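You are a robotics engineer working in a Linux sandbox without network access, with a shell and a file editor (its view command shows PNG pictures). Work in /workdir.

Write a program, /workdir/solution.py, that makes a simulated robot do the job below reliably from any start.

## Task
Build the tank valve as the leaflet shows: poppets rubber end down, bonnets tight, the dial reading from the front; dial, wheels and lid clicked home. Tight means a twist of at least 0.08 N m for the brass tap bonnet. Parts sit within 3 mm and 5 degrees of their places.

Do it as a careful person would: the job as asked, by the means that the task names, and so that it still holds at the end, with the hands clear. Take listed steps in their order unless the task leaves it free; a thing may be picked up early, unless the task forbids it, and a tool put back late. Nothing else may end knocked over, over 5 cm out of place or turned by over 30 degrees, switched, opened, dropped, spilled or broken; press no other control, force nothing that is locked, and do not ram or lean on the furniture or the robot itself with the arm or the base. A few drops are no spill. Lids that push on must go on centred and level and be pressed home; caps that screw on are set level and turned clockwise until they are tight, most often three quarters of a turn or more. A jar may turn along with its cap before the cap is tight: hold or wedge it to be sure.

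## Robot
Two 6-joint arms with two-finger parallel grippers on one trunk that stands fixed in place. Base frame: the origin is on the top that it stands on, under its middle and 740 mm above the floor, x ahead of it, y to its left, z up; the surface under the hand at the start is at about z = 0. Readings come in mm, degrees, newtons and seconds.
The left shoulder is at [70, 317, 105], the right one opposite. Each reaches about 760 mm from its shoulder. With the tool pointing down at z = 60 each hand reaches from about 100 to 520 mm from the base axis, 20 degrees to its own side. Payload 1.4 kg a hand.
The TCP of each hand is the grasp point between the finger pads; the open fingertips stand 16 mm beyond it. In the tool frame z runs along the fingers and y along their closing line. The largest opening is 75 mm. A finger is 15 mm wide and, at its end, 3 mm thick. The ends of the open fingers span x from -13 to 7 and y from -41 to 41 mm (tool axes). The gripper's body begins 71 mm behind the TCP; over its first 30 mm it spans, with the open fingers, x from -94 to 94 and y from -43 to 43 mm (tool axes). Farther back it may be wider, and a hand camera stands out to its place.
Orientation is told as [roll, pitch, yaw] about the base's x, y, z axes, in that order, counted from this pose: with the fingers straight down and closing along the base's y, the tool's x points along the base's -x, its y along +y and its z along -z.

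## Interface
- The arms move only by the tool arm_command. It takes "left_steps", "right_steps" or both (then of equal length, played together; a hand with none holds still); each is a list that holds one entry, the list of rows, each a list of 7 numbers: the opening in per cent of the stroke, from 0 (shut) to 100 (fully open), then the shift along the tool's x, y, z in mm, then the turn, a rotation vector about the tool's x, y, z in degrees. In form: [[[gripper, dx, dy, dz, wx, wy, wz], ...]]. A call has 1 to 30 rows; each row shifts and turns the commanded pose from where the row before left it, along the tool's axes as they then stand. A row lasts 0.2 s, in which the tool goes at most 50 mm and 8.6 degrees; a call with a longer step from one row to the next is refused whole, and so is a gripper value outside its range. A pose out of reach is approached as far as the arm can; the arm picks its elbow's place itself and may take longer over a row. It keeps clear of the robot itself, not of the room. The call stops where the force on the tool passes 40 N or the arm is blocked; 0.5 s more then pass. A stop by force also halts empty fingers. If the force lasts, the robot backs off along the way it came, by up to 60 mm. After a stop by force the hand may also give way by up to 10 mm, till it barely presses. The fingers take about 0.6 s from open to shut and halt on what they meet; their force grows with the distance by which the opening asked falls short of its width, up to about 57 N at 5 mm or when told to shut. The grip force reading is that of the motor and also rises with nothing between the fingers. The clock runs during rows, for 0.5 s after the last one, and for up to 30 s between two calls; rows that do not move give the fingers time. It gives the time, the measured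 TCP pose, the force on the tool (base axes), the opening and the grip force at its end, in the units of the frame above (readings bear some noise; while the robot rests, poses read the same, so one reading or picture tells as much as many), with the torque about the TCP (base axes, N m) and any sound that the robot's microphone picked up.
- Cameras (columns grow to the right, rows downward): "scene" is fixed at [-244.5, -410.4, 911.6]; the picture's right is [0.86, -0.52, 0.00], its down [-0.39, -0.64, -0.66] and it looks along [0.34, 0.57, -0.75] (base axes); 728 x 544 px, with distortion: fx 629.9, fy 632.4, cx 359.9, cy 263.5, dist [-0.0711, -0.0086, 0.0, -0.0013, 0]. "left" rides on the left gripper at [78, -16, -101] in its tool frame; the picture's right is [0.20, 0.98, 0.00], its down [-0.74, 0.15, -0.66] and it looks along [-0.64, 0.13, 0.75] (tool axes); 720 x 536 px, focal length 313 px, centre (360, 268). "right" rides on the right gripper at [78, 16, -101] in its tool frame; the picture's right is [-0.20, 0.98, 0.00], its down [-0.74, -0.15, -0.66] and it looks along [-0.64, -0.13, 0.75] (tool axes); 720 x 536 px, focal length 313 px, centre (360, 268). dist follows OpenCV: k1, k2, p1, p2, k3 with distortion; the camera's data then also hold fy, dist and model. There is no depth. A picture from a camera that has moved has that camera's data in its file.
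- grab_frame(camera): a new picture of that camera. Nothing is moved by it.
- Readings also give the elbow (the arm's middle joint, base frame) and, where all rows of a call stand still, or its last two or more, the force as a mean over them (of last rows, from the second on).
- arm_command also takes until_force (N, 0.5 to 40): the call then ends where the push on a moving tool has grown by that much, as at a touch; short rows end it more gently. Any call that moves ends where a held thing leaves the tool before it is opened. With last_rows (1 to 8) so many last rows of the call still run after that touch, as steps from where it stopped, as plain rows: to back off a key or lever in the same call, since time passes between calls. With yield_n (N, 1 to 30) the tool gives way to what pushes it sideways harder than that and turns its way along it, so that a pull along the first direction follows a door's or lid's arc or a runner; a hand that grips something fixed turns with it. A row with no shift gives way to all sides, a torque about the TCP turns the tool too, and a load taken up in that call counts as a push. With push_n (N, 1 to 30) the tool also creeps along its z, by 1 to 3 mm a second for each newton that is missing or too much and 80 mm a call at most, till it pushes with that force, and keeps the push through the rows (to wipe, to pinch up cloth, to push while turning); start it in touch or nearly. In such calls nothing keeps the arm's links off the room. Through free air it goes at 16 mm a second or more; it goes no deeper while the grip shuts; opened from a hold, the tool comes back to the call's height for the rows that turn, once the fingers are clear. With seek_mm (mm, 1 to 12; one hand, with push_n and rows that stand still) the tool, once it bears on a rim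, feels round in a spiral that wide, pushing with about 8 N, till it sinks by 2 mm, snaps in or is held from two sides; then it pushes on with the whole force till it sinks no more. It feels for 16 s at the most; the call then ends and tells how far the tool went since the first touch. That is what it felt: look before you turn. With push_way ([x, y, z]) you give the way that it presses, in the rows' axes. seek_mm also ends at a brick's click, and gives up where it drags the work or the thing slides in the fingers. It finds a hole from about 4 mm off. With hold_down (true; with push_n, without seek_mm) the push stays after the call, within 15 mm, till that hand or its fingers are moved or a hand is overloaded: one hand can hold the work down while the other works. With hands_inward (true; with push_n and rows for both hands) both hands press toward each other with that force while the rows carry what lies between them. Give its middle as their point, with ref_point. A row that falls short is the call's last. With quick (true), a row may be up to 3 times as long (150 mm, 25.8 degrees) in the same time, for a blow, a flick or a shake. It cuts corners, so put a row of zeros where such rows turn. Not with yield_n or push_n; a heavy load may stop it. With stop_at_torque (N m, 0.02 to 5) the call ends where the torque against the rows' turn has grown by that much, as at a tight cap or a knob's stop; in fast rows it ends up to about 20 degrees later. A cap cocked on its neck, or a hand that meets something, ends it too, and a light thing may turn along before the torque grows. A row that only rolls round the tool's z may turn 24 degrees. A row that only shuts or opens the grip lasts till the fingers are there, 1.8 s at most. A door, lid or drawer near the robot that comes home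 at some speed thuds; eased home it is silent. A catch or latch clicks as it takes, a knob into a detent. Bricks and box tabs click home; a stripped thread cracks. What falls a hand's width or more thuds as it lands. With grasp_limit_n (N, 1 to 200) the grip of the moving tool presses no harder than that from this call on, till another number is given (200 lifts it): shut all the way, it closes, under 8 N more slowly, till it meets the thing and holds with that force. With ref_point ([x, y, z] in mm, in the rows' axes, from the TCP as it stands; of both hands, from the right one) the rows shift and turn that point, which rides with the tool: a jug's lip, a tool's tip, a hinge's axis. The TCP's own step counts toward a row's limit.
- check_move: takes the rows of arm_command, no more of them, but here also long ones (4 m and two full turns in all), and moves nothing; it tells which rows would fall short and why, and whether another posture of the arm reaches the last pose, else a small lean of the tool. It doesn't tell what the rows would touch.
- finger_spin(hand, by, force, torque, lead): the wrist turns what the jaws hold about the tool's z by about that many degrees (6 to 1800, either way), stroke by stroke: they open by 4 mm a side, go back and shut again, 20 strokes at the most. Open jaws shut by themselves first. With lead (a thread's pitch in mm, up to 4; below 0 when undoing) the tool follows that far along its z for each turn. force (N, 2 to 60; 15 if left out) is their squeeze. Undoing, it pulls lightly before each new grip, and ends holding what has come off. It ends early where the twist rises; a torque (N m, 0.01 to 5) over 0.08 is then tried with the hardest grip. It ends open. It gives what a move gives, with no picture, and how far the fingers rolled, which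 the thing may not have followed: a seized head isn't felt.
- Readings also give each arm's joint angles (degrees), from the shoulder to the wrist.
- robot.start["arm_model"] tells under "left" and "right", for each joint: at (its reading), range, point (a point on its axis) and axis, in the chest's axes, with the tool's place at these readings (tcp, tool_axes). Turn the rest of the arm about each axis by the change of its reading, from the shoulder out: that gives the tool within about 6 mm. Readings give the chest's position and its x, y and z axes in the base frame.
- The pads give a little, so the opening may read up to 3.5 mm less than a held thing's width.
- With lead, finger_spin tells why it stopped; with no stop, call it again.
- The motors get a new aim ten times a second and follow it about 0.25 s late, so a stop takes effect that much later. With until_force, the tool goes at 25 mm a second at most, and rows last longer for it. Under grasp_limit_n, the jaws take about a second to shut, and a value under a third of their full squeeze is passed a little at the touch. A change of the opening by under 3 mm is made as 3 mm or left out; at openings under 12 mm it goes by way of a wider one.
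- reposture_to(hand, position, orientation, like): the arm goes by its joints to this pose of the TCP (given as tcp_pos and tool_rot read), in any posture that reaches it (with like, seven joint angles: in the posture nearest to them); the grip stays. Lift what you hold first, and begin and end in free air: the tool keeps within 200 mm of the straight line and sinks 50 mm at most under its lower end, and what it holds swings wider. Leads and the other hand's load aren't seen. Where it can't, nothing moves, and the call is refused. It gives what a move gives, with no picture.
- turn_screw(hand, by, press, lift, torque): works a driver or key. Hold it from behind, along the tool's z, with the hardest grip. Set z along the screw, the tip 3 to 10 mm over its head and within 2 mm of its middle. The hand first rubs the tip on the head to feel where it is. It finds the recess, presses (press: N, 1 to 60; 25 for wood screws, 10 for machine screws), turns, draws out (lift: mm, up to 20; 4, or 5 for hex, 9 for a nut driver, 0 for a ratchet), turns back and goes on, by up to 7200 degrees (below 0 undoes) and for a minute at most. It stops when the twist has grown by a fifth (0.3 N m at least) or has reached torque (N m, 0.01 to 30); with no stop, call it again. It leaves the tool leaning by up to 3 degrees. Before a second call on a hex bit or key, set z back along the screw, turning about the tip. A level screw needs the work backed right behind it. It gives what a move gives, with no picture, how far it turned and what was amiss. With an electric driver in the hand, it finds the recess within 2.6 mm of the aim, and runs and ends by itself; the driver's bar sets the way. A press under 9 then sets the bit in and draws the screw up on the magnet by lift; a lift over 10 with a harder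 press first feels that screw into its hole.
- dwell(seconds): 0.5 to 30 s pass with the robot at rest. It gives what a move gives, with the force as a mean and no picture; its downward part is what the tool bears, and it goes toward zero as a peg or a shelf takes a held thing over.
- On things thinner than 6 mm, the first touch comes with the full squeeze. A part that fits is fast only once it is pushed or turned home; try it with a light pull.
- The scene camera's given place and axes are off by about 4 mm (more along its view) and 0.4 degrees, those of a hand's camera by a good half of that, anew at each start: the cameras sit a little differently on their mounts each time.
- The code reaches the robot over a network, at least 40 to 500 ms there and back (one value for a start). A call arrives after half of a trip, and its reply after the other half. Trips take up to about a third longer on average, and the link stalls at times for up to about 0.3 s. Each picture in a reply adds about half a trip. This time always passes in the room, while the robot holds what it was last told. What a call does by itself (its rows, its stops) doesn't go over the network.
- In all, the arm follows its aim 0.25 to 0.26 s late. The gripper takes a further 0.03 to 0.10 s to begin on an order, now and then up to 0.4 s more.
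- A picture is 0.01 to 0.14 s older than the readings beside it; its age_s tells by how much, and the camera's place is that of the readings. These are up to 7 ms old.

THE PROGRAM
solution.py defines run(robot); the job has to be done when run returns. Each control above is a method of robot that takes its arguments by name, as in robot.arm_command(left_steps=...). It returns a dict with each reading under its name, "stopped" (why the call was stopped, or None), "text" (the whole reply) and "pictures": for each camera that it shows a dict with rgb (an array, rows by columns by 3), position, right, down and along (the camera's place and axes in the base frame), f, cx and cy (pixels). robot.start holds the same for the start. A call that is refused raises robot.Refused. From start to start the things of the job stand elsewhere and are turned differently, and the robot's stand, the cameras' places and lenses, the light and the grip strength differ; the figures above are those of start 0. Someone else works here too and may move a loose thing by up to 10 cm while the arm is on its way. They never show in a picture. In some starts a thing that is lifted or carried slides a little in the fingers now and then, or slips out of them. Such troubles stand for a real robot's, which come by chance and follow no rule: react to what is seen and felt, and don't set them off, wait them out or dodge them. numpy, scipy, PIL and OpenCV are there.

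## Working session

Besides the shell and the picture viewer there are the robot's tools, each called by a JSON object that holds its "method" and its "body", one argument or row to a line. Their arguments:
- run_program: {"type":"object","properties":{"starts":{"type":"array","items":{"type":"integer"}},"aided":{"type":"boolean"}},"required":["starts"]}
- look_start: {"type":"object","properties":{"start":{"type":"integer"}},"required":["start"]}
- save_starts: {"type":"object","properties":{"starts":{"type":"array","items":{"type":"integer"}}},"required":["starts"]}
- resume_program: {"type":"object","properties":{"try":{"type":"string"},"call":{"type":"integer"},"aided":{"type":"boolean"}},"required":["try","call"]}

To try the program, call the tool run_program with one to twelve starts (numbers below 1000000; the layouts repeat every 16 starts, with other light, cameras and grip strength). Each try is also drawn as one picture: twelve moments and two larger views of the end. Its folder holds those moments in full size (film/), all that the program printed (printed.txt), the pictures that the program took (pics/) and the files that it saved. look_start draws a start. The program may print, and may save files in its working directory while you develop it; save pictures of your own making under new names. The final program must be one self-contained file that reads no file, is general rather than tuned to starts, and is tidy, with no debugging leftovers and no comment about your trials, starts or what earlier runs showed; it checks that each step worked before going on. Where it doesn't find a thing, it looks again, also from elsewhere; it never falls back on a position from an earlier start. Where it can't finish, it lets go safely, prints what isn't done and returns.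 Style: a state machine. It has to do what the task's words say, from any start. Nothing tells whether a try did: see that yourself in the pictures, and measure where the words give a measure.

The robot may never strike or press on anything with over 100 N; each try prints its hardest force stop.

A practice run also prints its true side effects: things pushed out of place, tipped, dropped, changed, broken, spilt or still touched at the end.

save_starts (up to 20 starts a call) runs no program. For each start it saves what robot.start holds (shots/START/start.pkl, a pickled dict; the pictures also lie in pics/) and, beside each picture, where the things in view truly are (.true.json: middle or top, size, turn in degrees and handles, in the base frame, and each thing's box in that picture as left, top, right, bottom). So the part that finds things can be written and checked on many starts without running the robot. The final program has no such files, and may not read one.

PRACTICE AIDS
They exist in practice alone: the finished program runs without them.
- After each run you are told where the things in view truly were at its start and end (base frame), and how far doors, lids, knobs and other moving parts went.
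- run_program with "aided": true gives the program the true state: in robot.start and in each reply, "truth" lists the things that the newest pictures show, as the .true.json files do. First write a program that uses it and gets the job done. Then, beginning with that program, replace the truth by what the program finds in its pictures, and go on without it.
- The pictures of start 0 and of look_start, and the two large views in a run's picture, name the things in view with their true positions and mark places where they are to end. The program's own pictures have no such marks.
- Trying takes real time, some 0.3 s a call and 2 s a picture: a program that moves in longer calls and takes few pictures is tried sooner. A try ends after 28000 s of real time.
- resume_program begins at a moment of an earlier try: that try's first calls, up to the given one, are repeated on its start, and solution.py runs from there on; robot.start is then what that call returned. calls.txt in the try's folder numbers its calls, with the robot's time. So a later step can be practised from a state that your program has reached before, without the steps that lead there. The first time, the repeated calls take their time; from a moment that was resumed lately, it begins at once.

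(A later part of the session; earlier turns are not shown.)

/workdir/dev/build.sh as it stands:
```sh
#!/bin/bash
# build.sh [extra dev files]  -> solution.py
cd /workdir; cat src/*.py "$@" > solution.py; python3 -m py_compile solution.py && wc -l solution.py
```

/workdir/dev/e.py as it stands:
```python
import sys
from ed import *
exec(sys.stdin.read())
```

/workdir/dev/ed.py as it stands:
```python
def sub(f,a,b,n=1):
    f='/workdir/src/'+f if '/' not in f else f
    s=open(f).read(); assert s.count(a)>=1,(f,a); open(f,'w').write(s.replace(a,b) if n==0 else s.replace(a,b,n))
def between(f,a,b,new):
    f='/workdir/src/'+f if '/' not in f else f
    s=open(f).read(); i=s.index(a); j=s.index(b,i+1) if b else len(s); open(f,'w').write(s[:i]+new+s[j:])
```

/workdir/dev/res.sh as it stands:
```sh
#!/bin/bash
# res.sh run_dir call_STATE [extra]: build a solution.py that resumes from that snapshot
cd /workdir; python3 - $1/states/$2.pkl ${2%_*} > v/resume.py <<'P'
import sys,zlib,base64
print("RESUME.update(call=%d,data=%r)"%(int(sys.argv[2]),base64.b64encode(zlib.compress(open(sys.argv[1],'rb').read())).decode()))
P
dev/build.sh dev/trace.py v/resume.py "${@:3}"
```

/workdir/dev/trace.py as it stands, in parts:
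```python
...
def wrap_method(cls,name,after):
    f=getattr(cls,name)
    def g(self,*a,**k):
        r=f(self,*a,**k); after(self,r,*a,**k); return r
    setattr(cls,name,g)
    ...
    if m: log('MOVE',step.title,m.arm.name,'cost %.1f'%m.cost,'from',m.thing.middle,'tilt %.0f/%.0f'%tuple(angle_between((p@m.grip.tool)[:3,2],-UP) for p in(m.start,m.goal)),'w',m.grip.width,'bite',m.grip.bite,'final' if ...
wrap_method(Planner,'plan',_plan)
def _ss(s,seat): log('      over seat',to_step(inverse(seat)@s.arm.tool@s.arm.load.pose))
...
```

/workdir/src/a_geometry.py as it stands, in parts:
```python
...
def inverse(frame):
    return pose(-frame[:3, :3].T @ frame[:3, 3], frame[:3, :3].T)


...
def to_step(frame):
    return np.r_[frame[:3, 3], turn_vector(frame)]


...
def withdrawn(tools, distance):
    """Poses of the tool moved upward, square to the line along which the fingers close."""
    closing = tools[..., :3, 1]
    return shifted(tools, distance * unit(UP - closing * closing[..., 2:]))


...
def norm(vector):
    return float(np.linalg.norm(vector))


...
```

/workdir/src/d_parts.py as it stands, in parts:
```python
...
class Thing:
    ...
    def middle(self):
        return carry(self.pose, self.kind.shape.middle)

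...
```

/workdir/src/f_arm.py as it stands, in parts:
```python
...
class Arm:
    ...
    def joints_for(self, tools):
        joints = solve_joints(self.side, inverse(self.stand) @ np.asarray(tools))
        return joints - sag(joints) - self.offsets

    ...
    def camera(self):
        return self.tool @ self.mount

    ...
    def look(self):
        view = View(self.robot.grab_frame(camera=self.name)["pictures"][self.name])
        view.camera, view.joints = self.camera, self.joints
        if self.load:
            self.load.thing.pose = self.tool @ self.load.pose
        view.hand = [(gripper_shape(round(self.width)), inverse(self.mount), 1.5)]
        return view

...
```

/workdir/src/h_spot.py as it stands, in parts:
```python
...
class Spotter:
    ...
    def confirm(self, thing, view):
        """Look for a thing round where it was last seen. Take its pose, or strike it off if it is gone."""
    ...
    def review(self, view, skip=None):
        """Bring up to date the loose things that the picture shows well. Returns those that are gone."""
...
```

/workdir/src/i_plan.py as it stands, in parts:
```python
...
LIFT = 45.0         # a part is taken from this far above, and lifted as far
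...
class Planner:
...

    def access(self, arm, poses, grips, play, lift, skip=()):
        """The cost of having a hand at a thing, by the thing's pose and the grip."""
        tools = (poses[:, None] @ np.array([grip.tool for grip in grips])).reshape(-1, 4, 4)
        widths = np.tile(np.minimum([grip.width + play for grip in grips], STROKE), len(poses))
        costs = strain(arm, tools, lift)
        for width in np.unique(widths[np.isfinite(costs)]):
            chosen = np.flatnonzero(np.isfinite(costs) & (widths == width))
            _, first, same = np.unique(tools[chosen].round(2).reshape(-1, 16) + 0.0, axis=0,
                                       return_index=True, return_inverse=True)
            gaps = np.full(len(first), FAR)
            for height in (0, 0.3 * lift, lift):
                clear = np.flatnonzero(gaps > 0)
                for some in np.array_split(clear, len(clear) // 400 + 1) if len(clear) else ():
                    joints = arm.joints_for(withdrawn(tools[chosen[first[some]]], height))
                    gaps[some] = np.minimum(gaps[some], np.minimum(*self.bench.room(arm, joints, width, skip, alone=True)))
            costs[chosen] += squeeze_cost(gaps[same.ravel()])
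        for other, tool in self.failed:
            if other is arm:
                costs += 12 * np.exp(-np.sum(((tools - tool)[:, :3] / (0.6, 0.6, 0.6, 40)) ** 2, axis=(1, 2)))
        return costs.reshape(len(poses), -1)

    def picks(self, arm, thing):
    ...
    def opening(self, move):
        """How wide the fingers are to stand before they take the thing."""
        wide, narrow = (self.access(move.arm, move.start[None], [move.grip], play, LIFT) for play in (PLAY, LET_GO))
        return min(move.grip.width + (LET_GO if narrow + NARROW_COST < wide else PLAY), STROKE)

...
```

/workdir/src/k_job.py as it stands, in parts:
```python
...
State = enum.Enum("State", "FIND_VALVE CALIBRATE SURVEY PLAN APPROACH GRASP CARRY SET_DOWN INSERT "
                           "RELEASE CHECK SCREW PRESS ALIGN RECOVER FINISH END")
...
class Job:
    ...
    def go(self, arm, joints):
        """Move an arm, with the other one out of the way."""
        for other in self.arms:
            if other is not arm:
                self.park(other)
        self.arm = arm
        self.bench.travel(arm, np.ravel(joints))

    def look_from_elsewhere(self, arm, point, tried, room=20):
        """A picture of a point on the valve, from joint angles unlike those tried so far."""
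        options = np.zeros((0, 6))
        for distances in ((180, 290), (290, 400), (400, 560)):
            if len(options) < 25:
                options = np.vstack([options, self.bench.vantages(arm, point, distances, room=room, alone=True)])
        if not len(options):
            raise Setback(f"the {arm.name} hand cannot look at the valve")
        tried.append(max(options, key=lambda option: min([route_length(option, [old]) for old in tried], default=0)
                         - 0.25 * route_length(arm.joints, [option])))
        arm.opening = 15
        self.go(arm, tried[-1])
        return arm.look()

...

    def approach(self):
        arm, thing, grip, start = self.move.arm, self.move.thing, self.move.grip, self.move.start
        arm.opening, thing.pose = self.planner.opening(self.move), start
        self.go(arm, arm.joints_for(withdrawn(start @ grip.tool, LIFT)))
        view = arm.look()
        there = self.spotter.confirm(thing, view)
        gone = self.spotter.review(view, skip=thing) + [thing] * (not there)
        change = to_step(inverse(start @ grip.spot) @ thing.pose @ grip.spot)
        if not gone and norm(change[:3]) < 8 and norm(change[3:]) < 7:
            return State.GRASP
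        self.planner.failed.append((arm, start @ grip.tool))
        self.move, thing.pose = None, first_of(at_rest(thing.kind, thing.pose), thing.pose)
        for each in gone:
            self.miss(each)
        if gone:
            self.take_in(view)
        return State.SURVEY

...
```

```bash
cd /workdir; cat src/e_vision.py src/h_find.py
```

```text
# --------------------------------------------------------------------------------------
# Pictures, and fitting a shape's edges to them.
# --------------------------------------------------------------------------------------

class View:
    """A picture with its lens, the camera's pose, and the things that block the sight."""

    def __init__(self, picture):
        self.rgb = np.asarray(picture["rgb"])
        self.image = cv2.GaussianBlur(self.rgb.astype(np.float32), (0, 0), 0.6)
        self.focal = np.array([picture["f"], picture.get("fy", picture["f"])], float)
        self.centre = np.array([picture["cx"], picture["cy"]], float)
        self.bend = np.asarray(picture.get("dist", np.zeros(5)), float)
        left, _, right = np.linalg.svd(np.c_[picture["right"], picture["down"], picture["along"]])
        self.camera = pose(picture["position"], left @ right)
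        self.joints = None      # of the arm that took it
        self.hand = []          # what blocks the sight: (shape, pose in the camera's frame, margin)
        self.screens = []       # the same for things on the bench
        self.maps = {}
        self.tones = None       # its colours as against those of the bench

    def pixels(self, points):
        """Where points given in the camera's frame fall."""
        plane = points[..., :2] / np.maximum(points[..., 2:], 1.0)
        if self.bend.any():
            k1, k2, p1, p2, k3 = self.bend
            x, y = plane[..., 0], plane[..., 1]
            r2 = np.minimum(x * x + y * y, 1.5)
            gain = 1 + r2 * (k1 + r2 * (k2 + r2 * k3))
            plane = np.stack([x * gain + 2 * p1 * x * y + p2 * (r2 + 2 * x * x),
                              y * gain + p1 * (r2 + 2 * y * y) + 2 * p2 * x * y], axis=-1)
        return plane * self.focal + self.centre

    def project(self, points):
        return self.pixels(carry(inverse(self.camera), points))

    def rays(self, pixels):
        matrix = np.array([[self.focal[0], 0, self.centre[0]],
                           [0, self.focal[1], self.centre[1]], [0, 0, 1]])
        plane = cv2.undistortPoints(np.reshape(pixels, (-1, 1, 2)).astype(float), matrix, self.bend)
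        return np.c_[plane[:, 0], np.ones(len(plane))] @ self.camera[:3, :3].T

    def on_level(self, pixels, height):
        """Where the pixels' rays meet the level plane at a height."""
        rays, eye = self.rays(pixels), self.camera[:3, 3]
        return eye + rays * (height - eye[2]) / np.minimum(rays[:, 2:], -1e-3)

    def inside(self, pixels, border=3):
        size = np.array(self.rgb.shape[1::-1])
        return ((pixels >= border) & (pixels <= size - 1 - border)).all(axis=-1)

    def shows(self, points):
        """Which points, given in the camera's frame, are in the picture and not blocked."""
        clear = self.inside(self.pixels(points)) & (points[:, 2] > 20)
        for shape, frame, margin in self.hand + self.screens:
            local = inverse(frame)
            clear[clear] = ~shape.hides(carry(local, points[clear]), local[:3, 3], margin)
        return clear

    def sample(self, pixels, image=None):
        image = self.image if image is None else image
        grid = pixels.reshape(len(pixels), -1, 2).astype(np.float32)
        values = cv2.remap(image, grid, None, cv2.INTER_LINEAR, borderMode=cv2.BORDER_REPLICATE)
        return values.reshape(pixels.shape[:-1] + image.shape[2:])

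    def outline(self, shape, placed, gap=3.0):
        """The edge points of a shape (placed in the camera's frame), their pixels and normals."""
        eye = inverse(placed)[:3, 3]
        scale = norm(eye - shape.middle) / self.focal[0]
        points, directions = shape.edges(eye, gap * scale)
        seen = self.shows(carry(placed, points))
        points, directions = points[seen], directions[seen]
        pixels = self.pixels(carry(placed, points))
        along = self.pixels(carry(placed, points + 0.1 * scale * directions)) - pixels
        keep = np.linalg.norm(along, axis=1) > 0.03
        return points[keep], pixels[keep], unit(along[keep]) @ np.array([[0, 1], [-1, 0]])

    def nearest_edges(self, pixels, normals, reach):
        """How far along each normal the likeliest edge lies, and its contrast."""
        offsets = np.arange(-reach - 1.5, reach + 1.6, 0.5)
        sideways = normals @ np.array([[0, 1], [-1, 0]])
        grid = (pixels[:, None, None] + offsets[:, None, None] * normals[:, None, None]
                + np.array([-1.4, 0, 1.4])[:, None] * sideways[:, None, None])
        profile = self.sample(grid).mean(axis=2)
        slope = np.linalg.norm(profile[:, 2:] - profile[:, :-2], axis=2)
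        contrast = slope / np.sqrt(profile[:, 1:-1].mean(axis=2) + 15)
        before, here, after = slope[:, :-2], slope[:, 1:-1], slope[:, 2:]
        offsets, contrast = offsets[2:-2], contrast[:, 1:-1]
        merit = np.where((here >= before) & (here > after), contrast, 0)
        merit = np.minimum(merit, 3.0) * np.exp(-0.5 * (offsets / (0.7 * reach)) ** 2)
        best = (np.arange(len(pixels)), merit.argmax(axis=1))
        bend = np.minimum(before[best] - 2 * here[best] + after[best], -1e-6)
        fine = np.clip(0.25 * (before[best] - after[best]) / bend, -0.25, 0.25)
        return offsets[best[1]] + fine, np.where(merit[best] > 0, contrast[best], 0)


@dataclass
class Fit:
    pose: np.ndarray
    quality: float              # share of the outline that has an edge on it
    points: int
    information: np.ndarray     # about a step in the shape's own frame, from the edges alone


def fit_shape(shape, start, views, slack, reaches=(8, 5, 3, 2, 1.5), gap=3.0, expected=None):
    """Move a shape from a first pose until its edges lie on those in the pictures.

    slack: how far the pose may be from the expected one (or else from the first one), as six
    numbers in the shape's frame or as their covariance. reaches: in pixels, one for each round.
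    """
    slack = np.asarray(slack, float)
    prior = np.diag(slack ** -2.0) if slack.ndim == 1 else np.linalg.inv(slack)
    current, expected = start, first_of(expected, start)
    for reach in reaches:
        slopes, misses, contrasts = [], [], []
        for view in views:
            placed = inverse(view.camera) @ current
            points, pixels, normals = view.outline(shape, placed, gap)
            if len(points) < 4:
                continue
            miss, contrast = view.nearest_edges(pixels, normals, reach)
            slopes.append(np.stack([
                np.sum((view.pixels(carry(placed @ from_step(step), points)) - pixels) * normals, 1)
                for step in 0.01 * np.eye(6)], axis=1) / 0.01)
            misses.append(miss)
            contrasts.append(contrast)
        if sum(map(len, misses)) < 12:
            return Fit(start, 0.0, 0, np.zeros((6, 6)))
        slope, miss, contrast = np.vstack(slopes), np.concatenate(misses), np.concatenate(contrasts)
        trust = np.clip((contrast - 0.2) / 0.8, 0, 1) / 0.9 ** 2
        step, away = np.zeros(6), to_step(inverse(expected) @ current)
        for width in np.linspace(1.0, 0.3, 6) * reach:
            weight = trust / (1 + ((miss - slope @ step) / width) ** 2) ** 2
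            information = slope.T @ (slope * weight[:, None])
            step = np.linalg.solve(information + prior, slope.T @ (weight * miss) - prior @ away)
        current = current @ from_step(step)
    on_edge = np.clip((contrast - 0.2) / 0.4, 0, 1) * np.exp(-0.5 * ((miss - slope @ step) / 0.8) ** 2)
    return Fit(current, float(on_edge.mean()), len(miss), information)


def edge_maps(view, spread):
    """For eight directions of the normal: how clear an edge lies near each pixel."""
    if spread not in view.maps:
        image = cv2.GaussianBlur(view.image, (0, 0), 0.7)
        scale = 1 / np.sqrt(image.mean(axis=2) + 15)
        dx, dy = (cv2.Sobel(image, cv2.CV_32F, *order, scale=0.125) for order in ((1, 0), (0, 1)))
        xx, xy, yy = (np.sum(a * b, axis=2) * scale ** 2 for a, b in ((dx, dx), (dx, dy), (dy, dy)))
        strength = np.clip((np.sqrt(xx + yy) - 0.12) / 0.6, 0, 1)
        kernel = cv2.getStructuringElement(cv2.MORPH_ELLIPSE, (2 * spread + 1,) * 2)
        maps = []
        for angle in np.arange(8) * np.pi / 8:
            c, s = math.cos(angle), math.sin(angle)
            share = (c * c * xx + 2 * c * s * xy + s * s * yy) / (xx + yy + 1e-9)
            plain = cv2.dilate((strength * share ** 3).astype(np.float32), kernel)
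            maps.append(cv2.GaussianBlur(plain, (0, 0), 0.5 * spread + 0.3))
        view.maps[spread] = np.array(maps)
    return view.maps[spread]


def search_shape(view, shape, poses, shifts, keep=3, spread=2):
    """Try a shape at the poses, each with every shift, and return the best few as (score, pose)."""
    maps, to_camera, found = edge_maps(view, spread), inverse(view.camera), []
    height, width = maps.shape[1:]
    moves = shifts @ to_camera[:3, :3].T
    for start in poses:
        points, _, normals = view.outline(shape, to_camera @ start, gap=5.0)
        if len(points) < 10:
            continue
        thin = slice(None, None, 1 + len(points) // 200)
        points, normals = points[thin], normals[thin]
        bins = np.round(np.arctan2(normals[:, 1], normals[:, 0]) * 8 / np.pi).astype(int) % 8
        pixels = np.round(view.pixels(carry(to_camera @ start, points) + moves[:, None])).astype(int)
        scores = maps[bins, np.clip(pixels[..., 1], 0, height - 1),
                      np.clip(pixels[..., 0], 0, width - 1)].mean(axis=1)
        found.append((float(scores.max()), shifted(start, shifts[scores.argmax()])))
    return sorted(found, key=lambda item: -item[0])[:keep]


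def level_shifts(reach, step, heights=(0.0,)):
    span = np.arange(-(reach // step), reach // step + 1) * step
    return np.array([(x, y, z) for x in span for y in span for z in heights
                     if math.hypot(x, y) <= reach + 1e-6], float)


# --------------------------------------------------------------------------------------
# Finding things in pictures.
# --------------------------------------------------------------------------------------

GOOD_FIT, POOR_FIT = 0.68, 0.4


def peaks(scores, count, apart_by):
    """The rows and columns of the highest values that lie some cells apart."""
    scores, found = scores.astype(np.float32), []
    for _ in range(count):
        row, column = np.unravel_index(scores.argmax(), scores.shape)
        found.append((row, column))
        cv2.circle(scores, (int(column), int(row)), apart_by, float(scores.min()), -1)
    return found


def find_valve(view, leeway=(12, 12, 8, 1, 1, 6)):
    """The best fit of the valve: first its red tank, then all its edges."""
    cell = 8
    grid = np.stack(np.meshgrid(np.arange(-200, 900, cell), np.arange(-900, 900, cell), [35.0]), -1)[:, :, 0]
    pixels = view.project(grid)
    colour = np.log(view.sample(pixels) + 5)
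    redness = np.clip((colour[..., 0] - colour[..., 1] - 1.5 * np.abs(colour[..., 1] - colour[..., 2] - 0.1)) / 0.5, 0, 1)
    redness *= view.inside(pixels)
    offsets = np.arange(-16, 17) * cell
    radius = np.hypot(*np.meshgrid(offsets, offsets))
    kernel = 1.0 * ((radius > 60) & (radius < 100)) - 0.7 * ((radius > 108) & (radius < 128))
    fits = []
    for spot in peaks(cv2.filter2D(redness.astype(np.float32), -1, kernel), 2, 15):
        poses = [flat(*grid[spot][:2], 0, yaw) for yaw in range(0, 360, 10)]
        for _, start in search_shape(view, VALVE.shape, poses, level_shifts(27, 3), keep=6, spread=1):
            fits.append(fit_shape(VALVE.shape, start, [view], leeway, (3, 2, 1.5), 2.0))
    return max(fits, key=lambda fit: fit.quality, default=Fit(np.eye(4), 0.0, 0, np.zeros((6, 6))))


def find_leaflet(view, valve):
    """The best fit of the leaflet, which stands behind the valve and faces it."""
    shifts = np.array([(x, y, 0) for x in range(-110, 111, 6) for y in range(-300, 301, 6)], float)
    poses = [valve @ flat(290, 0, 0, yaw) for yaw in np.arange(-40, 41, 2.5)]
    found = search_shape(view, LEAFLET.shape, poses, shifts @ valve[:3, :3].T, keep=4)
    fits = [fit_shape(LEAFLET.shape, start, [view], (10, 10, 4, 0.7, 0.7, 3), (5, 3, 2))
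            for _, start in found]
    return max(fits, key=lambda fit: fit.quality, default=Fit(np.eye(4), 0.0, 0, np.zeros((6, 6))))


def see_valve(view, expected):
    """Fit the valve near where it is expected; if need be, search widely around there."""
    leeway = (20, 20, 20, 6, 6, 6)
    fit = fit_shape(VALVE.shape, expected, [view], leeway, (6, 4, 3, 2, 1.5))
    if fit.quality < 0.65:
        middle = carry(expected, (0, 0, 55))
        ray = middle - view.camera[:3, 3]
        poses = [pose(middle, turn(unit(ray) * roll)) @ pose(-middle) @ expected for roll in range(-9, 10, 3)]
        across = np.linalg.svd(ray[None])[2][[1, 2, 0]]
        shifts = level_shifts(0.2, 0.009, (-0.08, -0.04, 0, 0.04, 0.08)) @ across * norm(ray)
        for _, start in search_shape(view, VALVE.shape, poses, shifts, keep=3, spread=3):
            other = fit_shape(VALVE.shape, start, [view], leeway, (8, 6, 4, 3, 2, 1.5))
            fit = max(fit, other, key=lambda each: each.quality)
    return fit


def faced(kind, view, seen):
    """A seen pose; a dial's is turned so that its x points to the top of its scale, if that shows."""
    if kind is not DIAL or seen[2, 2] < 0.8:
        return seen
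    angles = np.arange(-180, 180, 2.0)
    points = carry(inverse(view.camera) @ seen, ring(11.5, 14.9, corners=len(angles), phase=-180))
    shown = view.shows(points)
    if shown.mean() < 0.6:
        return seen
    colours = view.sample(view.pixels(points)[:, None])[:, 0]
    tint = np.log(colours[:, 0] + 10) - np.log(colours[:, 1] + 10)
    turns = np.arange(-180, 180, 0.5)
    at = wrap(angles[shown] - turns[:, None])
    scales = np.interp(at, (-92, -86, 51, 57, 86, 92), (0, -0.6, -0.6, 1, 1, 0))
    matches = unit(scales - scales.mean(axis=1, keepdims=True)) @ unit(tint[shown] - tint[shown].mean())
    return seen @ flat(0, 0, 0, turns[matches.argmax()]) if matches.max() > 0.8 else seen


def at_rest(kind, seen):
    """The pose near a seen one in which a thing stands or lies level, or None if it leans."""
    rest, seen = max(itertools.product(kind.rests, seen @ kind.turns),
                     key=lambda pair: round(pair[0][2, :3] @ pair[1][2, :3], 6))
    if angle_between(rest[2, :3], seen[2, :3]) > 11:
        return None
    level = flat(0, 0, 0, yaw_of(seen @ inverse(rest))) @ rest
    shift = carry(seen, kind.shape.middle) - carry(level, kind.shape.middle)
    return shifted(level, shift * (1, 1, abs(shift[2]) > 5))


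def nearest_turn(kind, seen, expected):
    """Of the poses that look like the seen one, that which is turned most like the expected one."""
    turns = np.vstack([kind.turns, kind.turns @ kind.end_over_end]) if kind is POPPET else kind.turns
    seen = max(seen @ turns, key=lambda each: np.sum(each[:3, :3] * expected[:3, :3]))
    return seen if kind.period else seen @ flat(0, 0, 0, yaw_of(inverse(seen) @ expected))


class Eyes:
    """Fits things to pictures, minding what else is known to stand in the way."""

    def __init__(self, bench):
        self.bench = bench

    def screen(self, view, thing):
        eye, to_camera = view.camera[:3, 3], inverse(view.camera)
        cone = lambda each: math.degrees(math.asin(min(1, (each.kind.shape.radius + 10) / norm(each.middle - eye))))
        view.screens = [(other.kind.shape, to_camera @ other.pose, 0.8) for other in self.bench.things
                        if other is not thing
                        and angle_between(other.middle - eye, thing.middle - eye) < cone(other) + cone(thing)]

    def fit(self, thing, views, start, slack, expected=None):
        for view in views:
            self.screen(view, thing)
        shape = thing.kind.shape
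        return fit_shape(shape, start, views, slack, (5, 3, 2, 1.5), 2.0 if shape.radius < 40 else 3.0, expected)

    def fit_resting(self, thing, views, start, leaning=False):
        """Fit a thing that rests on something level, or that leans anyhow."""
        middle = inverse(start) @ pose(carry(start, thing.kind.shape.middle))
        spin = 0.1 if thing.kind.period == 0 and abs(start[2, 2]) > 0.99 else 6
        return self.fit(thing, views, start, slack_about(middle, (3, 3, 3, 6, 6, 6) if leaning else (3, 3, 1, 0.4, 0.4, spin)))

    def fit_seated(self, thing, view):
        """Fit a part where it was put in, unless it is seen clearly better higher up or lower down."""
        kind, leeway = thing.kind, (0.7, 0.7, 3, 2, 2, 4)
        turns = [thing.pose @ flat(0, 0, 0, yaw) for yaw in (range(0, kind.period, 6) if 0 < kind.period < 90 else [0])]
        self.screen(view, thing)
        best = (-1.0, None)
        for heights, odds in ((range(-2, 3), 1.0), (range(-6, 25), 0.9)):
            for _, start in search_shape(view, kind.shape, turns, np.outer(heights, UP), keep=2):
                fit = self.fit(thing, [view], start, leeway)
                best = max(best, (odds * fit.quality, fit), key=lambda each: each[0])
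        return best[1] or Fit(thing.pose, 0.0, 0, np.zeros((6, 6)))

    def fit_load(self, arm, view, aside):
        """Fit the held thing. It may have slid up or down and tilted about the pinch, and may be a
        little aside of where it was taken. One camera tells next to nothing of its distance."""
        load, tool = arm.load, arm.tool
        thing, expected, pinch = load.thing, tool @ load.taken, tool @ load.pinch
        along = lambda way: pinch @ pose(rotation=rot_y(heading((way @ tool[:3, :3])[::-2])))
        sight, plumb = along(pinch[:3, 3] - view.camera[:3, 3]), along(-UP)
        slack = (slack_about(inverse(expected) @ sight, (aside, 0.5, 0.25, 0.7, 1, 0.7))
                 + slack_about(inverse(expected) @ plumb, (0, 0, 1.5, 0, 3, 0.5)))
        fit = self.fit(thing, [view], thing.pose, slack, expected)
        if fit.quality < GOOD_FIT:
            slides = np.array([x * sight[:3, 0] + z * plumb[:3, 2] for x in range(-2, 3) for z in range(-8, 9)])
            poses = [pinch @ pose(rotation=rot_y(tilt)) @ inverse(pinch) @ expected for tilt in range(-16, 17, 4)]
            for _, start in search_shape(view, thing.kind.shape, poses, slides):
                other = self.fit(thing, [view], start, slack, expected)
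                fit = other if other.quality > fit.quality + 0.05 else fit
        return fit
```

```bash
cd /workdir; grep -l "meet the robot" runs/*/log.txt | wc -l; grep -h "meet the robot" runs/0{18,19,20,21,23}*/log.txt | sed 's/F \[[^]]*\]//; s/out of reach, approached as far as the arm can//' | cut -c1-210 | head -50; head -c 1500 runs/023_start26/calls.txt; sed -n '/^234/,+3p' runs/023_start26/calls.txt | cut -c1-600; ls runs/023_start26
```

```text
4
 299 c240       arm l 5 {'until_force': 12} t494 tcp [115.6, -168.4, 34.1]  w 46.5 left hand : row 5 (row 5: the arm would meet the robot's body; short by 4.0 mm and 0.0 degrees)
 299 c241       arm l 1  t495 tcp [116.0, -168.1, 33.4]  w 46.5 left hand : row 1 (row 1: the arm would meet the robot's body; short by 7.0 mm and 0.0 degrees)
 299 c242       arm l 1  t496 tcp [116.0, -168.1, 33.4]  w 46.5 left hand : row 1 (row 1: the arm would meet the robot's body; short by 7.0 mm and 0.0 degrees)
 299 c243       arm l 1  t497 tcp [116.0, -168.1, 33.4]  w 46.5 left hand : row 1 (row 1: the arm would meet the robot's body; short by 5.0 mm and 0.0 degrees)
 307 c234       arm l 5 {'until_force': 12} t526 tcp [115.3, -169.1, 38.2]  w 47.5 left hand : row 4 (row 4: the arm would meet the robot's body; short by 4.0 mm and 0.0 degrees)
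 307 c235       arm l 1  t527 tcp [115.3, -169.0, 38.1]  w 47.5 left hand : row 1 (row 1: the arm would meet the robot's body; short by 11.0 mm and 0.0 degrees)
 307 c236       arm l 1  t528 tcp [115.3, -169.0, 38.1]  w 47.5 left hand : row 1 (row 1: the arm would meet the robot's body; short by 11.0 mm and 0.0 degrees)
 308 c237       arm l 1  t529 tcp [115.3, -169.0, 38.1]  w 47.5 left hand : row 1 (row 1: the arm would meet the robot's body; short by 12.0 mm and 0.0 degrees)
 817 c647       arm r 8 {'until_force': 12} t1453 tcp [214.0, -192.1, 43.8]  w 24.1 right hand : row 7 (row 7: the arm would meet the robot's body; short by 3.0 mm and 0.0 degrees)
 818 c648       arm r 1  t1454 tcp [213.9, -192.2, 43.8]  w 24.1 right hand : row 1 (row 1: the arm would meet the robot's body; short by 11.0 mm and 0.0 degrees)
1 0.2 s grab_frame
2 3.8 s arm_command
3 4.2 s grab_frame
4 7.7 s arm_command
5 8.1 s grab_frame
6 16.6 s arm_command
7 16.9 s grab_frame
8 22.5 s arm_command
9 22.9 s grab_frame
10 26.0 s arm_command
11 26.4 s grab_frame
12 29.9 s arm_command
13 30.3 s grab_frame
14 37.5 s arm_command
15 37.9 s grab_frame
16 40.9 s arm_command
17 41.3 s grab_frame
18 45.4 s arm_command
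19 45.8 s grab_frame
20 50.0 s arm_command
21 53.2 s arm_command
22 53.6 s grab_frame
23 60.5 s arm_command
24 60.9 s grab_frame
25 63.8 s arm_command
26 64.2 s grab_frame
27 69.0 s arm_command
28 73.0 s arm_command
29 73.4 s grab_frame
30 76.4 s arm_command
31 76.8 s grab_frame
32 81.3 s arm_command
33 81.7 s grab_frame
34 86.5 s arm_command
35 86.9 s grab_frame
36 107.4 s grab_frame
37 114.1 s arm_command
38 118.3 s arm_command
39 118.8 s grab_frame
40 125.1 s arm_command
41 129.0 s arm_command
42 129.4 s grab_frame
43 133.8 s arm_command
44 134.2 s grab_frame
45 135.8 s arm_command
46 138.0 s arm_command
47 139.1 s arm_command
48 142.0 s arm_command
49 143.9 s arm_command
50 144.3 s grab_frame
51 148.9 s arm_command
52 149.3 s grab_frame
53 151.5 s arm_command
54 151.9 s grab_frame
55 153.3 s arm_command
56 154.4 s arm_command
57 155.5 s arm_command
58 157.4 s arm_command
59 157.8 s grab_frame
60 160.4 s arm_command
61 162.1 s arm_command
62 164.0 s arm_command
63 164.4 s grab_frame
64 169.0 s arm_command
65 169.4 s grab_frame
66 171.0 s arm_command
67 173.1 s arm_command
68 175.8 s arm_command
69 177.8 s a234 526.1 s arm_command
235 527.2 s arm_command
236 528.3 s arm_command
237 529.4 s arm_command
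calls.txt
film
film.png
fits.pkl
log.txt
pics
printed.txt
solution.py
statesgrep: runs/020*/log.txt: No such file or directory
```

```bash
cd /workdir; python3 dev/e.py <<'E'
between('k_job.py','''    def approach(self):''','''        self.planner.failed.append((arm, start @ grip.tool))''','''    def hover(self):
        """Bring the open fingers over the thing that is to be taken."""
        arm, move = self.move.arm, self.move
        arm.opening = self.planner.opening(move)
        self.go(arm, arm.joints_for(withdrawn(move.thing.pose @ move.grip.tool, LIFT)))

    def approach(self):
        arm, thing, grip, start = self.move.arm, self.move.thing, self.move.grip, self.move.start
        thing.pose = start
        self.hover()
        poor_sight = arm.camera[2, 3] < 2 * thing.middle[2] + 15 or self.planner.misgivings(arm, start @ grip.tool) > 20
        view = self.look_from_elsewhere(arm, thing.middle, []) if poor_sight else arm.look()
        there = self.spotter.confirm(thing, view)
        gone = self.spotter.review(view, skip=thing) + [thing] * (not there)
        change = to_step(inverse(start @ grip.spot) @ thing.pose @ grip.spot)
        if not gone and norm(change[:3]) < 8 and norm(change[3:]) < 7:
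            if poor_sight:
                self.hover()
            return State.GRASP
''')
sub('i_plan.py','''        for other, tool in self.failed:
            if other is arm:
                costs += 12 * np.exp(-np.sum(((tools - tool)[:, :3] / (0.6, 0.6, 0.6, 40)) ** 2, axis=(1, 2)))
        return costs.reshape(len(poses), -1)
''','''        return (costs + self.misgivings(arm, tools)).reshape(len(poses), -1)
''')
sub('i_plan.py','''    def access(self, arm''','''    def misgivings(self, arm, tools):
        """The cost of trying again what has come to nothing."""
        return sum(12 * np.exp(-np.sum(((tools - tool)[..., :3, :] / (0.6, 0.6, 0.6, 40)) ** 2, axis=(-2, -1)))
                   for other, tool in self.failed if other is arm)

    def access(self, arm''')
sub('k_job.py','''hand cannot look at the valve")''','''hand cannot get a view of that place")''')
sub('k_job.py','''"""A picture of a point on the valve, from''','''"""A picture of a point, from''')
E
python3 - <<'E'
s=open('/workdir/dev/trace.py').read()
s=s.replace("wrap_method(Planner,'plan',_plan)","wrap_method(Planner,'plan',_plan); wrap_method(Planner,'rescue',_plan)")
open('/workdir/dev/trace.py','w').write(s)
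E
sed -n '/def approach/,/def grasp/p' src/k_job.py; sed -n '121,200p' dev/trace.py; ls runs/023_start10/states | tr '\n' ' '; grep -n "MOVE" runs/023_start10/log.txt | head -14 | cut -c1-150
```

```text
    def approach(self):
        arm, thing, grip, start = self.move.arm, self.move.thing, self.move.grip, self.move.start
        thing.pose = start
        self.hover()
        poor_sight = arm.camera[2, 3] < 2 * thing.middle[2] + 15 or self.planner.misgivings(arm, start @ grip.tool) > 20
        view = self.look_from_elsewhere(arm, thing.middle, []) if poor_sight else arm.look()
        there = self.spotter.confirm(thing, view)
        gone = self.spotter.review(view, skip=thing) + [thing] * (not there)
        change = to_step(inverse(start @ grip.spot) @ thing.pose @ grip.spot)
        if not gone and norm(change[:3]) < 8 and norm(change[3:]) < 7:
            if poor_sight:
                self.hover()
            return State.GRASP
        self.planner.failed.append((arm, start @ grip.tool))
        self.move, thing.pose = None, first_of(at_rest(thing.kind, thing.pose), thing.pose)
        for each in gone:
            self.miss(each)
        if gone:
            self.take_in(view)
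        return State.SURVEY

    def grasp(self):
def revive(data,robot):
    K={k.name:k for k in list(LOOSE_THINGS)+[VALVE,STAND,LEAFLET]}; memo={}
    def dec(e):
        t=e[0]
        if t=='ref': return memo[e[1]]
        if t=='robot': return robot
        if t=='kind': return K[e[1]]
        if t=='step': return next(s for s in LEAFLET_STEPS if s.title==e[1])
        if t=='val': return e[1]
        if t=='obj':
            o=memo[e[2]]=object.__new__(globals()[e[1]]); vars(o).update({k:dec(v) for k,v in e[3].items()}); return o
        return dict(list=list,tuple=tuple,set=set)[t](dec(x) for x in e[1])
    n,e=data; job=dec(e); job.bench.dice=np.random.default_rng(0); job.spotter.leads=[]
    return n,job
RESUME={}
def print(*a,**k):
    _print(*a,**k)
    if 'file' not in k: log('PRINT',*a)
def run(robot):
    spy(robot); job=None
    if RESUME:
        CALL[0]=RESUME['call']; n,job=revive(pickle.loads(zlib.decompress(base64.b64decode(RESUME['data']))),robot)
        job.find_valve=lambda: (delattr(job,'find_valve'),State[n])[1]
    job=job or Job(robot)
    try: job.run()
    except Exception: log(traceback.format_exc()); print('CRASH',traceback.format_exc()[-600:])
    finally: pickle.dump(dict(fits=FITS,lags=LAGS,things=[(t.kind.name,t.pose,t.seated) for t in job.bench.things]),open('fits.pkl','wb'))
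038_PLAN.pkl 047_INSERT.pkl 060_CHECK.pkl 061_PLAN.pkl 069_INSERT.pkl 084_CHECK.pkl 087_PLAN.pkl 095_INSERT.pkl 109_CHECK.pkl 110_SCREW.pkl 234_CHECK.pkl 235_PLAN.pkl 243_RECOVER.pkl 245_PLAN.pkl 260_PLAN.pkl 269_INSERT.pkl 283_CHECK.pkl 284_SCREW.pkl 411_CHECK.pkl 412_PLAN.pkl 420_INSERT.pkl 437_CHECK.pkl 438_PLAN.pkl 440_PLAN.pkl 449_INSERT.pkl 460_CHECK.pkl 461_PLAN.pkl 470_INSERT.pkl 483_CHECK.pkl 484_PLAN.pkl 494_INSERT.pkl 514_CHECK.pkl 515_PLAN.pkl 517_PLAN.pkl 529_PLAN.pkl 532_PLAN.pkl 532_RECOVER.pkl 534_PLAN.pkl 536_PLAN.pkl 536_RECOVER.pkl 538_PLAN.pkl 540_PLAN.pkl 540_RECOVER.pkl 542_PLAN.pkl 546_PLAN.pkl 548_PLAN.pkl 548_RECOVER.pkl 550_PLAN.pkl 554_PLAN.pkl 556_PLAN.pkl 556_RECOVER.pkl 559_PLAN.pkl 562_PLAN.pkl 562_RECOVER.pkl 564_PLAN.pkl 571_PLAN.pkl 576_PLAN.pkl 578_PLAN.pkl 578_RECOVER.pkl 580_PLAN.pkl 584_PLAN.pkl 588_PLAN.pkl 590_PLAN.pkl 590_RECOVER.pkl 595_PLAN.pkl 598_PLAN.pkl 598_RECOVER.pkl 602_PLAN.pkl 604_PLAN.pkl 604_RECOVER.pkl 610_PLAN.pkl 614_PLAN.pkl 621_PLAN.pkl 626_PLAN.pkl 628_PLAN.pkl 628_RECOVER.pkl 630_PLAN.pkl 632_PLAN.pkl 632_RECOVER.pkl 635_PLAN.pkl 638_PLAN.pkl 638_RECOVER.pkl 640_PLAN.pkl 642_PLAN.pkl 642_RECOVER.pkl 644_PLAN.pkl 648_PLAN.pkl 74:  88 c38  MOVE left poppet right cost 6.6 from [ 372.6 -284.3   24.2] tilt 15/15 w 12 bite 4 final
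138: 108 c61  MOVE right poppet right cost 9.2 from [ 408.  -303.2   24.1] tilt 23/23 w 12 bite 4 final
212: 132 c87  MOVE left bonnet right cost 5.2 from [ 222.  -119.6   16.2] tilt 15/15 w 22 bite 4.0 final
530: 293 c235 MOVE right bonnet left cost 69.5 from [ 120.8 -169.7   10.9] tilt 15/15 w 25 bite 4 RELAY [338.1  74.   10.9] tilt 90>90
556: 301 c245 MOVE right bonnet right cost 71.8 from [ 121.7 -170.    11.5] tilt 15/15 w 25 bite 4 RELAY [ 308.1 -196.    10.9] tilt 90>90
591: 319 c260 MOVE right bonnet right cost 33.4 from [ 301.1 -208.9   10.9] tilt 45/45 w 25 bite 4 final
915: 463 c412 MOVE rotor right cost 9.3 from [ 254.1 -360.1   10. ] tilt 15/15 w 20 bite 1 final
989: 493 c438 MOVE dial right cost 8.5 from [109.5 -92.    7.5] tilt 23/23 w 36 bite 4 final
998: 496 c440 MOVE dial right cost 8.9 from [133.2 -24.4   7.5] tilt 23/23 w 36 bite 4 final
1057: 517 c461 MOVE red wheel right cost 4.5 from [319.4 -22.2   8. ] tilt 15/15 w 33 bite 4 final
1121: 539 c484 MOVE green wheel right cost 9.0 from [314.6 -99.6   8. ] tilt 30/30 w 33 bite 4 final
1233: 589 c529 MOVE housing left cost 119.6 from [756.3  15.8  37.6] tilt 68/68 w 3 bite 6 RELAY [180. -60.   0.] tilt 0>0
1251: 599 c534 MOVE housing left cost 131.6 from [757.3  14.9  37.6] tilt 68/68 w 3 bite 6 RELAY [180. -60.   0.] tilt 0>0
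1267: 607 c538 MOVE housing left cost 143.4 from [753.8  13.6  37.6] tilt 68/68 w 3 bite 6 RELAY [180. -60.   0.] tilt 0>0
```

```bash
cd /workdir; dev/res.sh runs/023_start10 529_PLAN
```

```text
2660 solution.py
```

{"method": "resume_program", "body": {
  "try": "023_start10",
  "call": 529
}}

```text
start 10: the program ran to its end; ended at 1336 s after 149 calls; force stops 0; side effects: none; picture: runs/024_start10/film.png
truly, at the start (base frame, mm): tap poppet middle [372.0, -285.0, 24.0], turned -28.0 degrees; tap poppet middle [408.0, -304.0, 24.0], turned -28.0 degrees; gauge magnet rotor middle [254.0, -361.0, 10.0], turned -95.0 degrees; yellow valve housing middle [753.0, 14.0, 38.0], turned -171.0 degrees; vent hose stub middle [615.0, -125.0, 19.0], turned -141.0 degrees; vent hose stub middle [750.0, -116.0, 19.0], turned -120.0 degrees; brass tap bonnet middle [221.0, -121.0, 16.0], turned -10.0 degrees; red hand wheel middle [318.0, -23.0, 8.0], turned 99.0 degrees; brass tap bonnet middle [121.0, -170.0, 11.0], turned -95.0 degrees; green hand wheel middle [313.0, -101.0, 8.0], turned 142.0 degrees; level dial middle [109.0, -92.0, 8.0], turned -1.0 degrees; clear housing lid middle [221.0, 137.0, 14.0], turned 46.0 degrees; small drilled block middle [390.0, -294.0, 11.0], turned -28.0 degrees; tank valve leaflet middle [595.0, 227.0, 133.0], turned -4.0 degrees
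truly, at the end (base frame, mm): yellow valve housing middle [500.0, -85.0, 78.0], turned 0.0 degrees; vent hose stub middle [578.0, -84.0, 97.0], turned 0.0 degrees; vent hose stub middle [422.0, -86.0, 97.0], turned -179.0 degrees; brass tap bonnet middle [473.0, -71.0, 88.0], turned 31.0 degrees; red hand wheel middle [473.0, -71.0, 101.0], turned 60.0 degrees; brass tap bonnet middle [527.0, -71.0, 88.0], turned -90.0 degrees; green hand wheel middle [527.0, -71.0, 101.0], turned -91.0 degrees; level dial middle [500.0, -107.0, 82.0], turned 0.0 degrees; clear housing lid middle [500.0, -85.0, 123.0], turned 0.0 degrees; small drilled block middle [390.0, -294.0, 11.0], turned -28.0 degrees
Setback: the right arm cannot reach that pose
Setback: the hose stub does not get down to the bench there
The valve is built.
```

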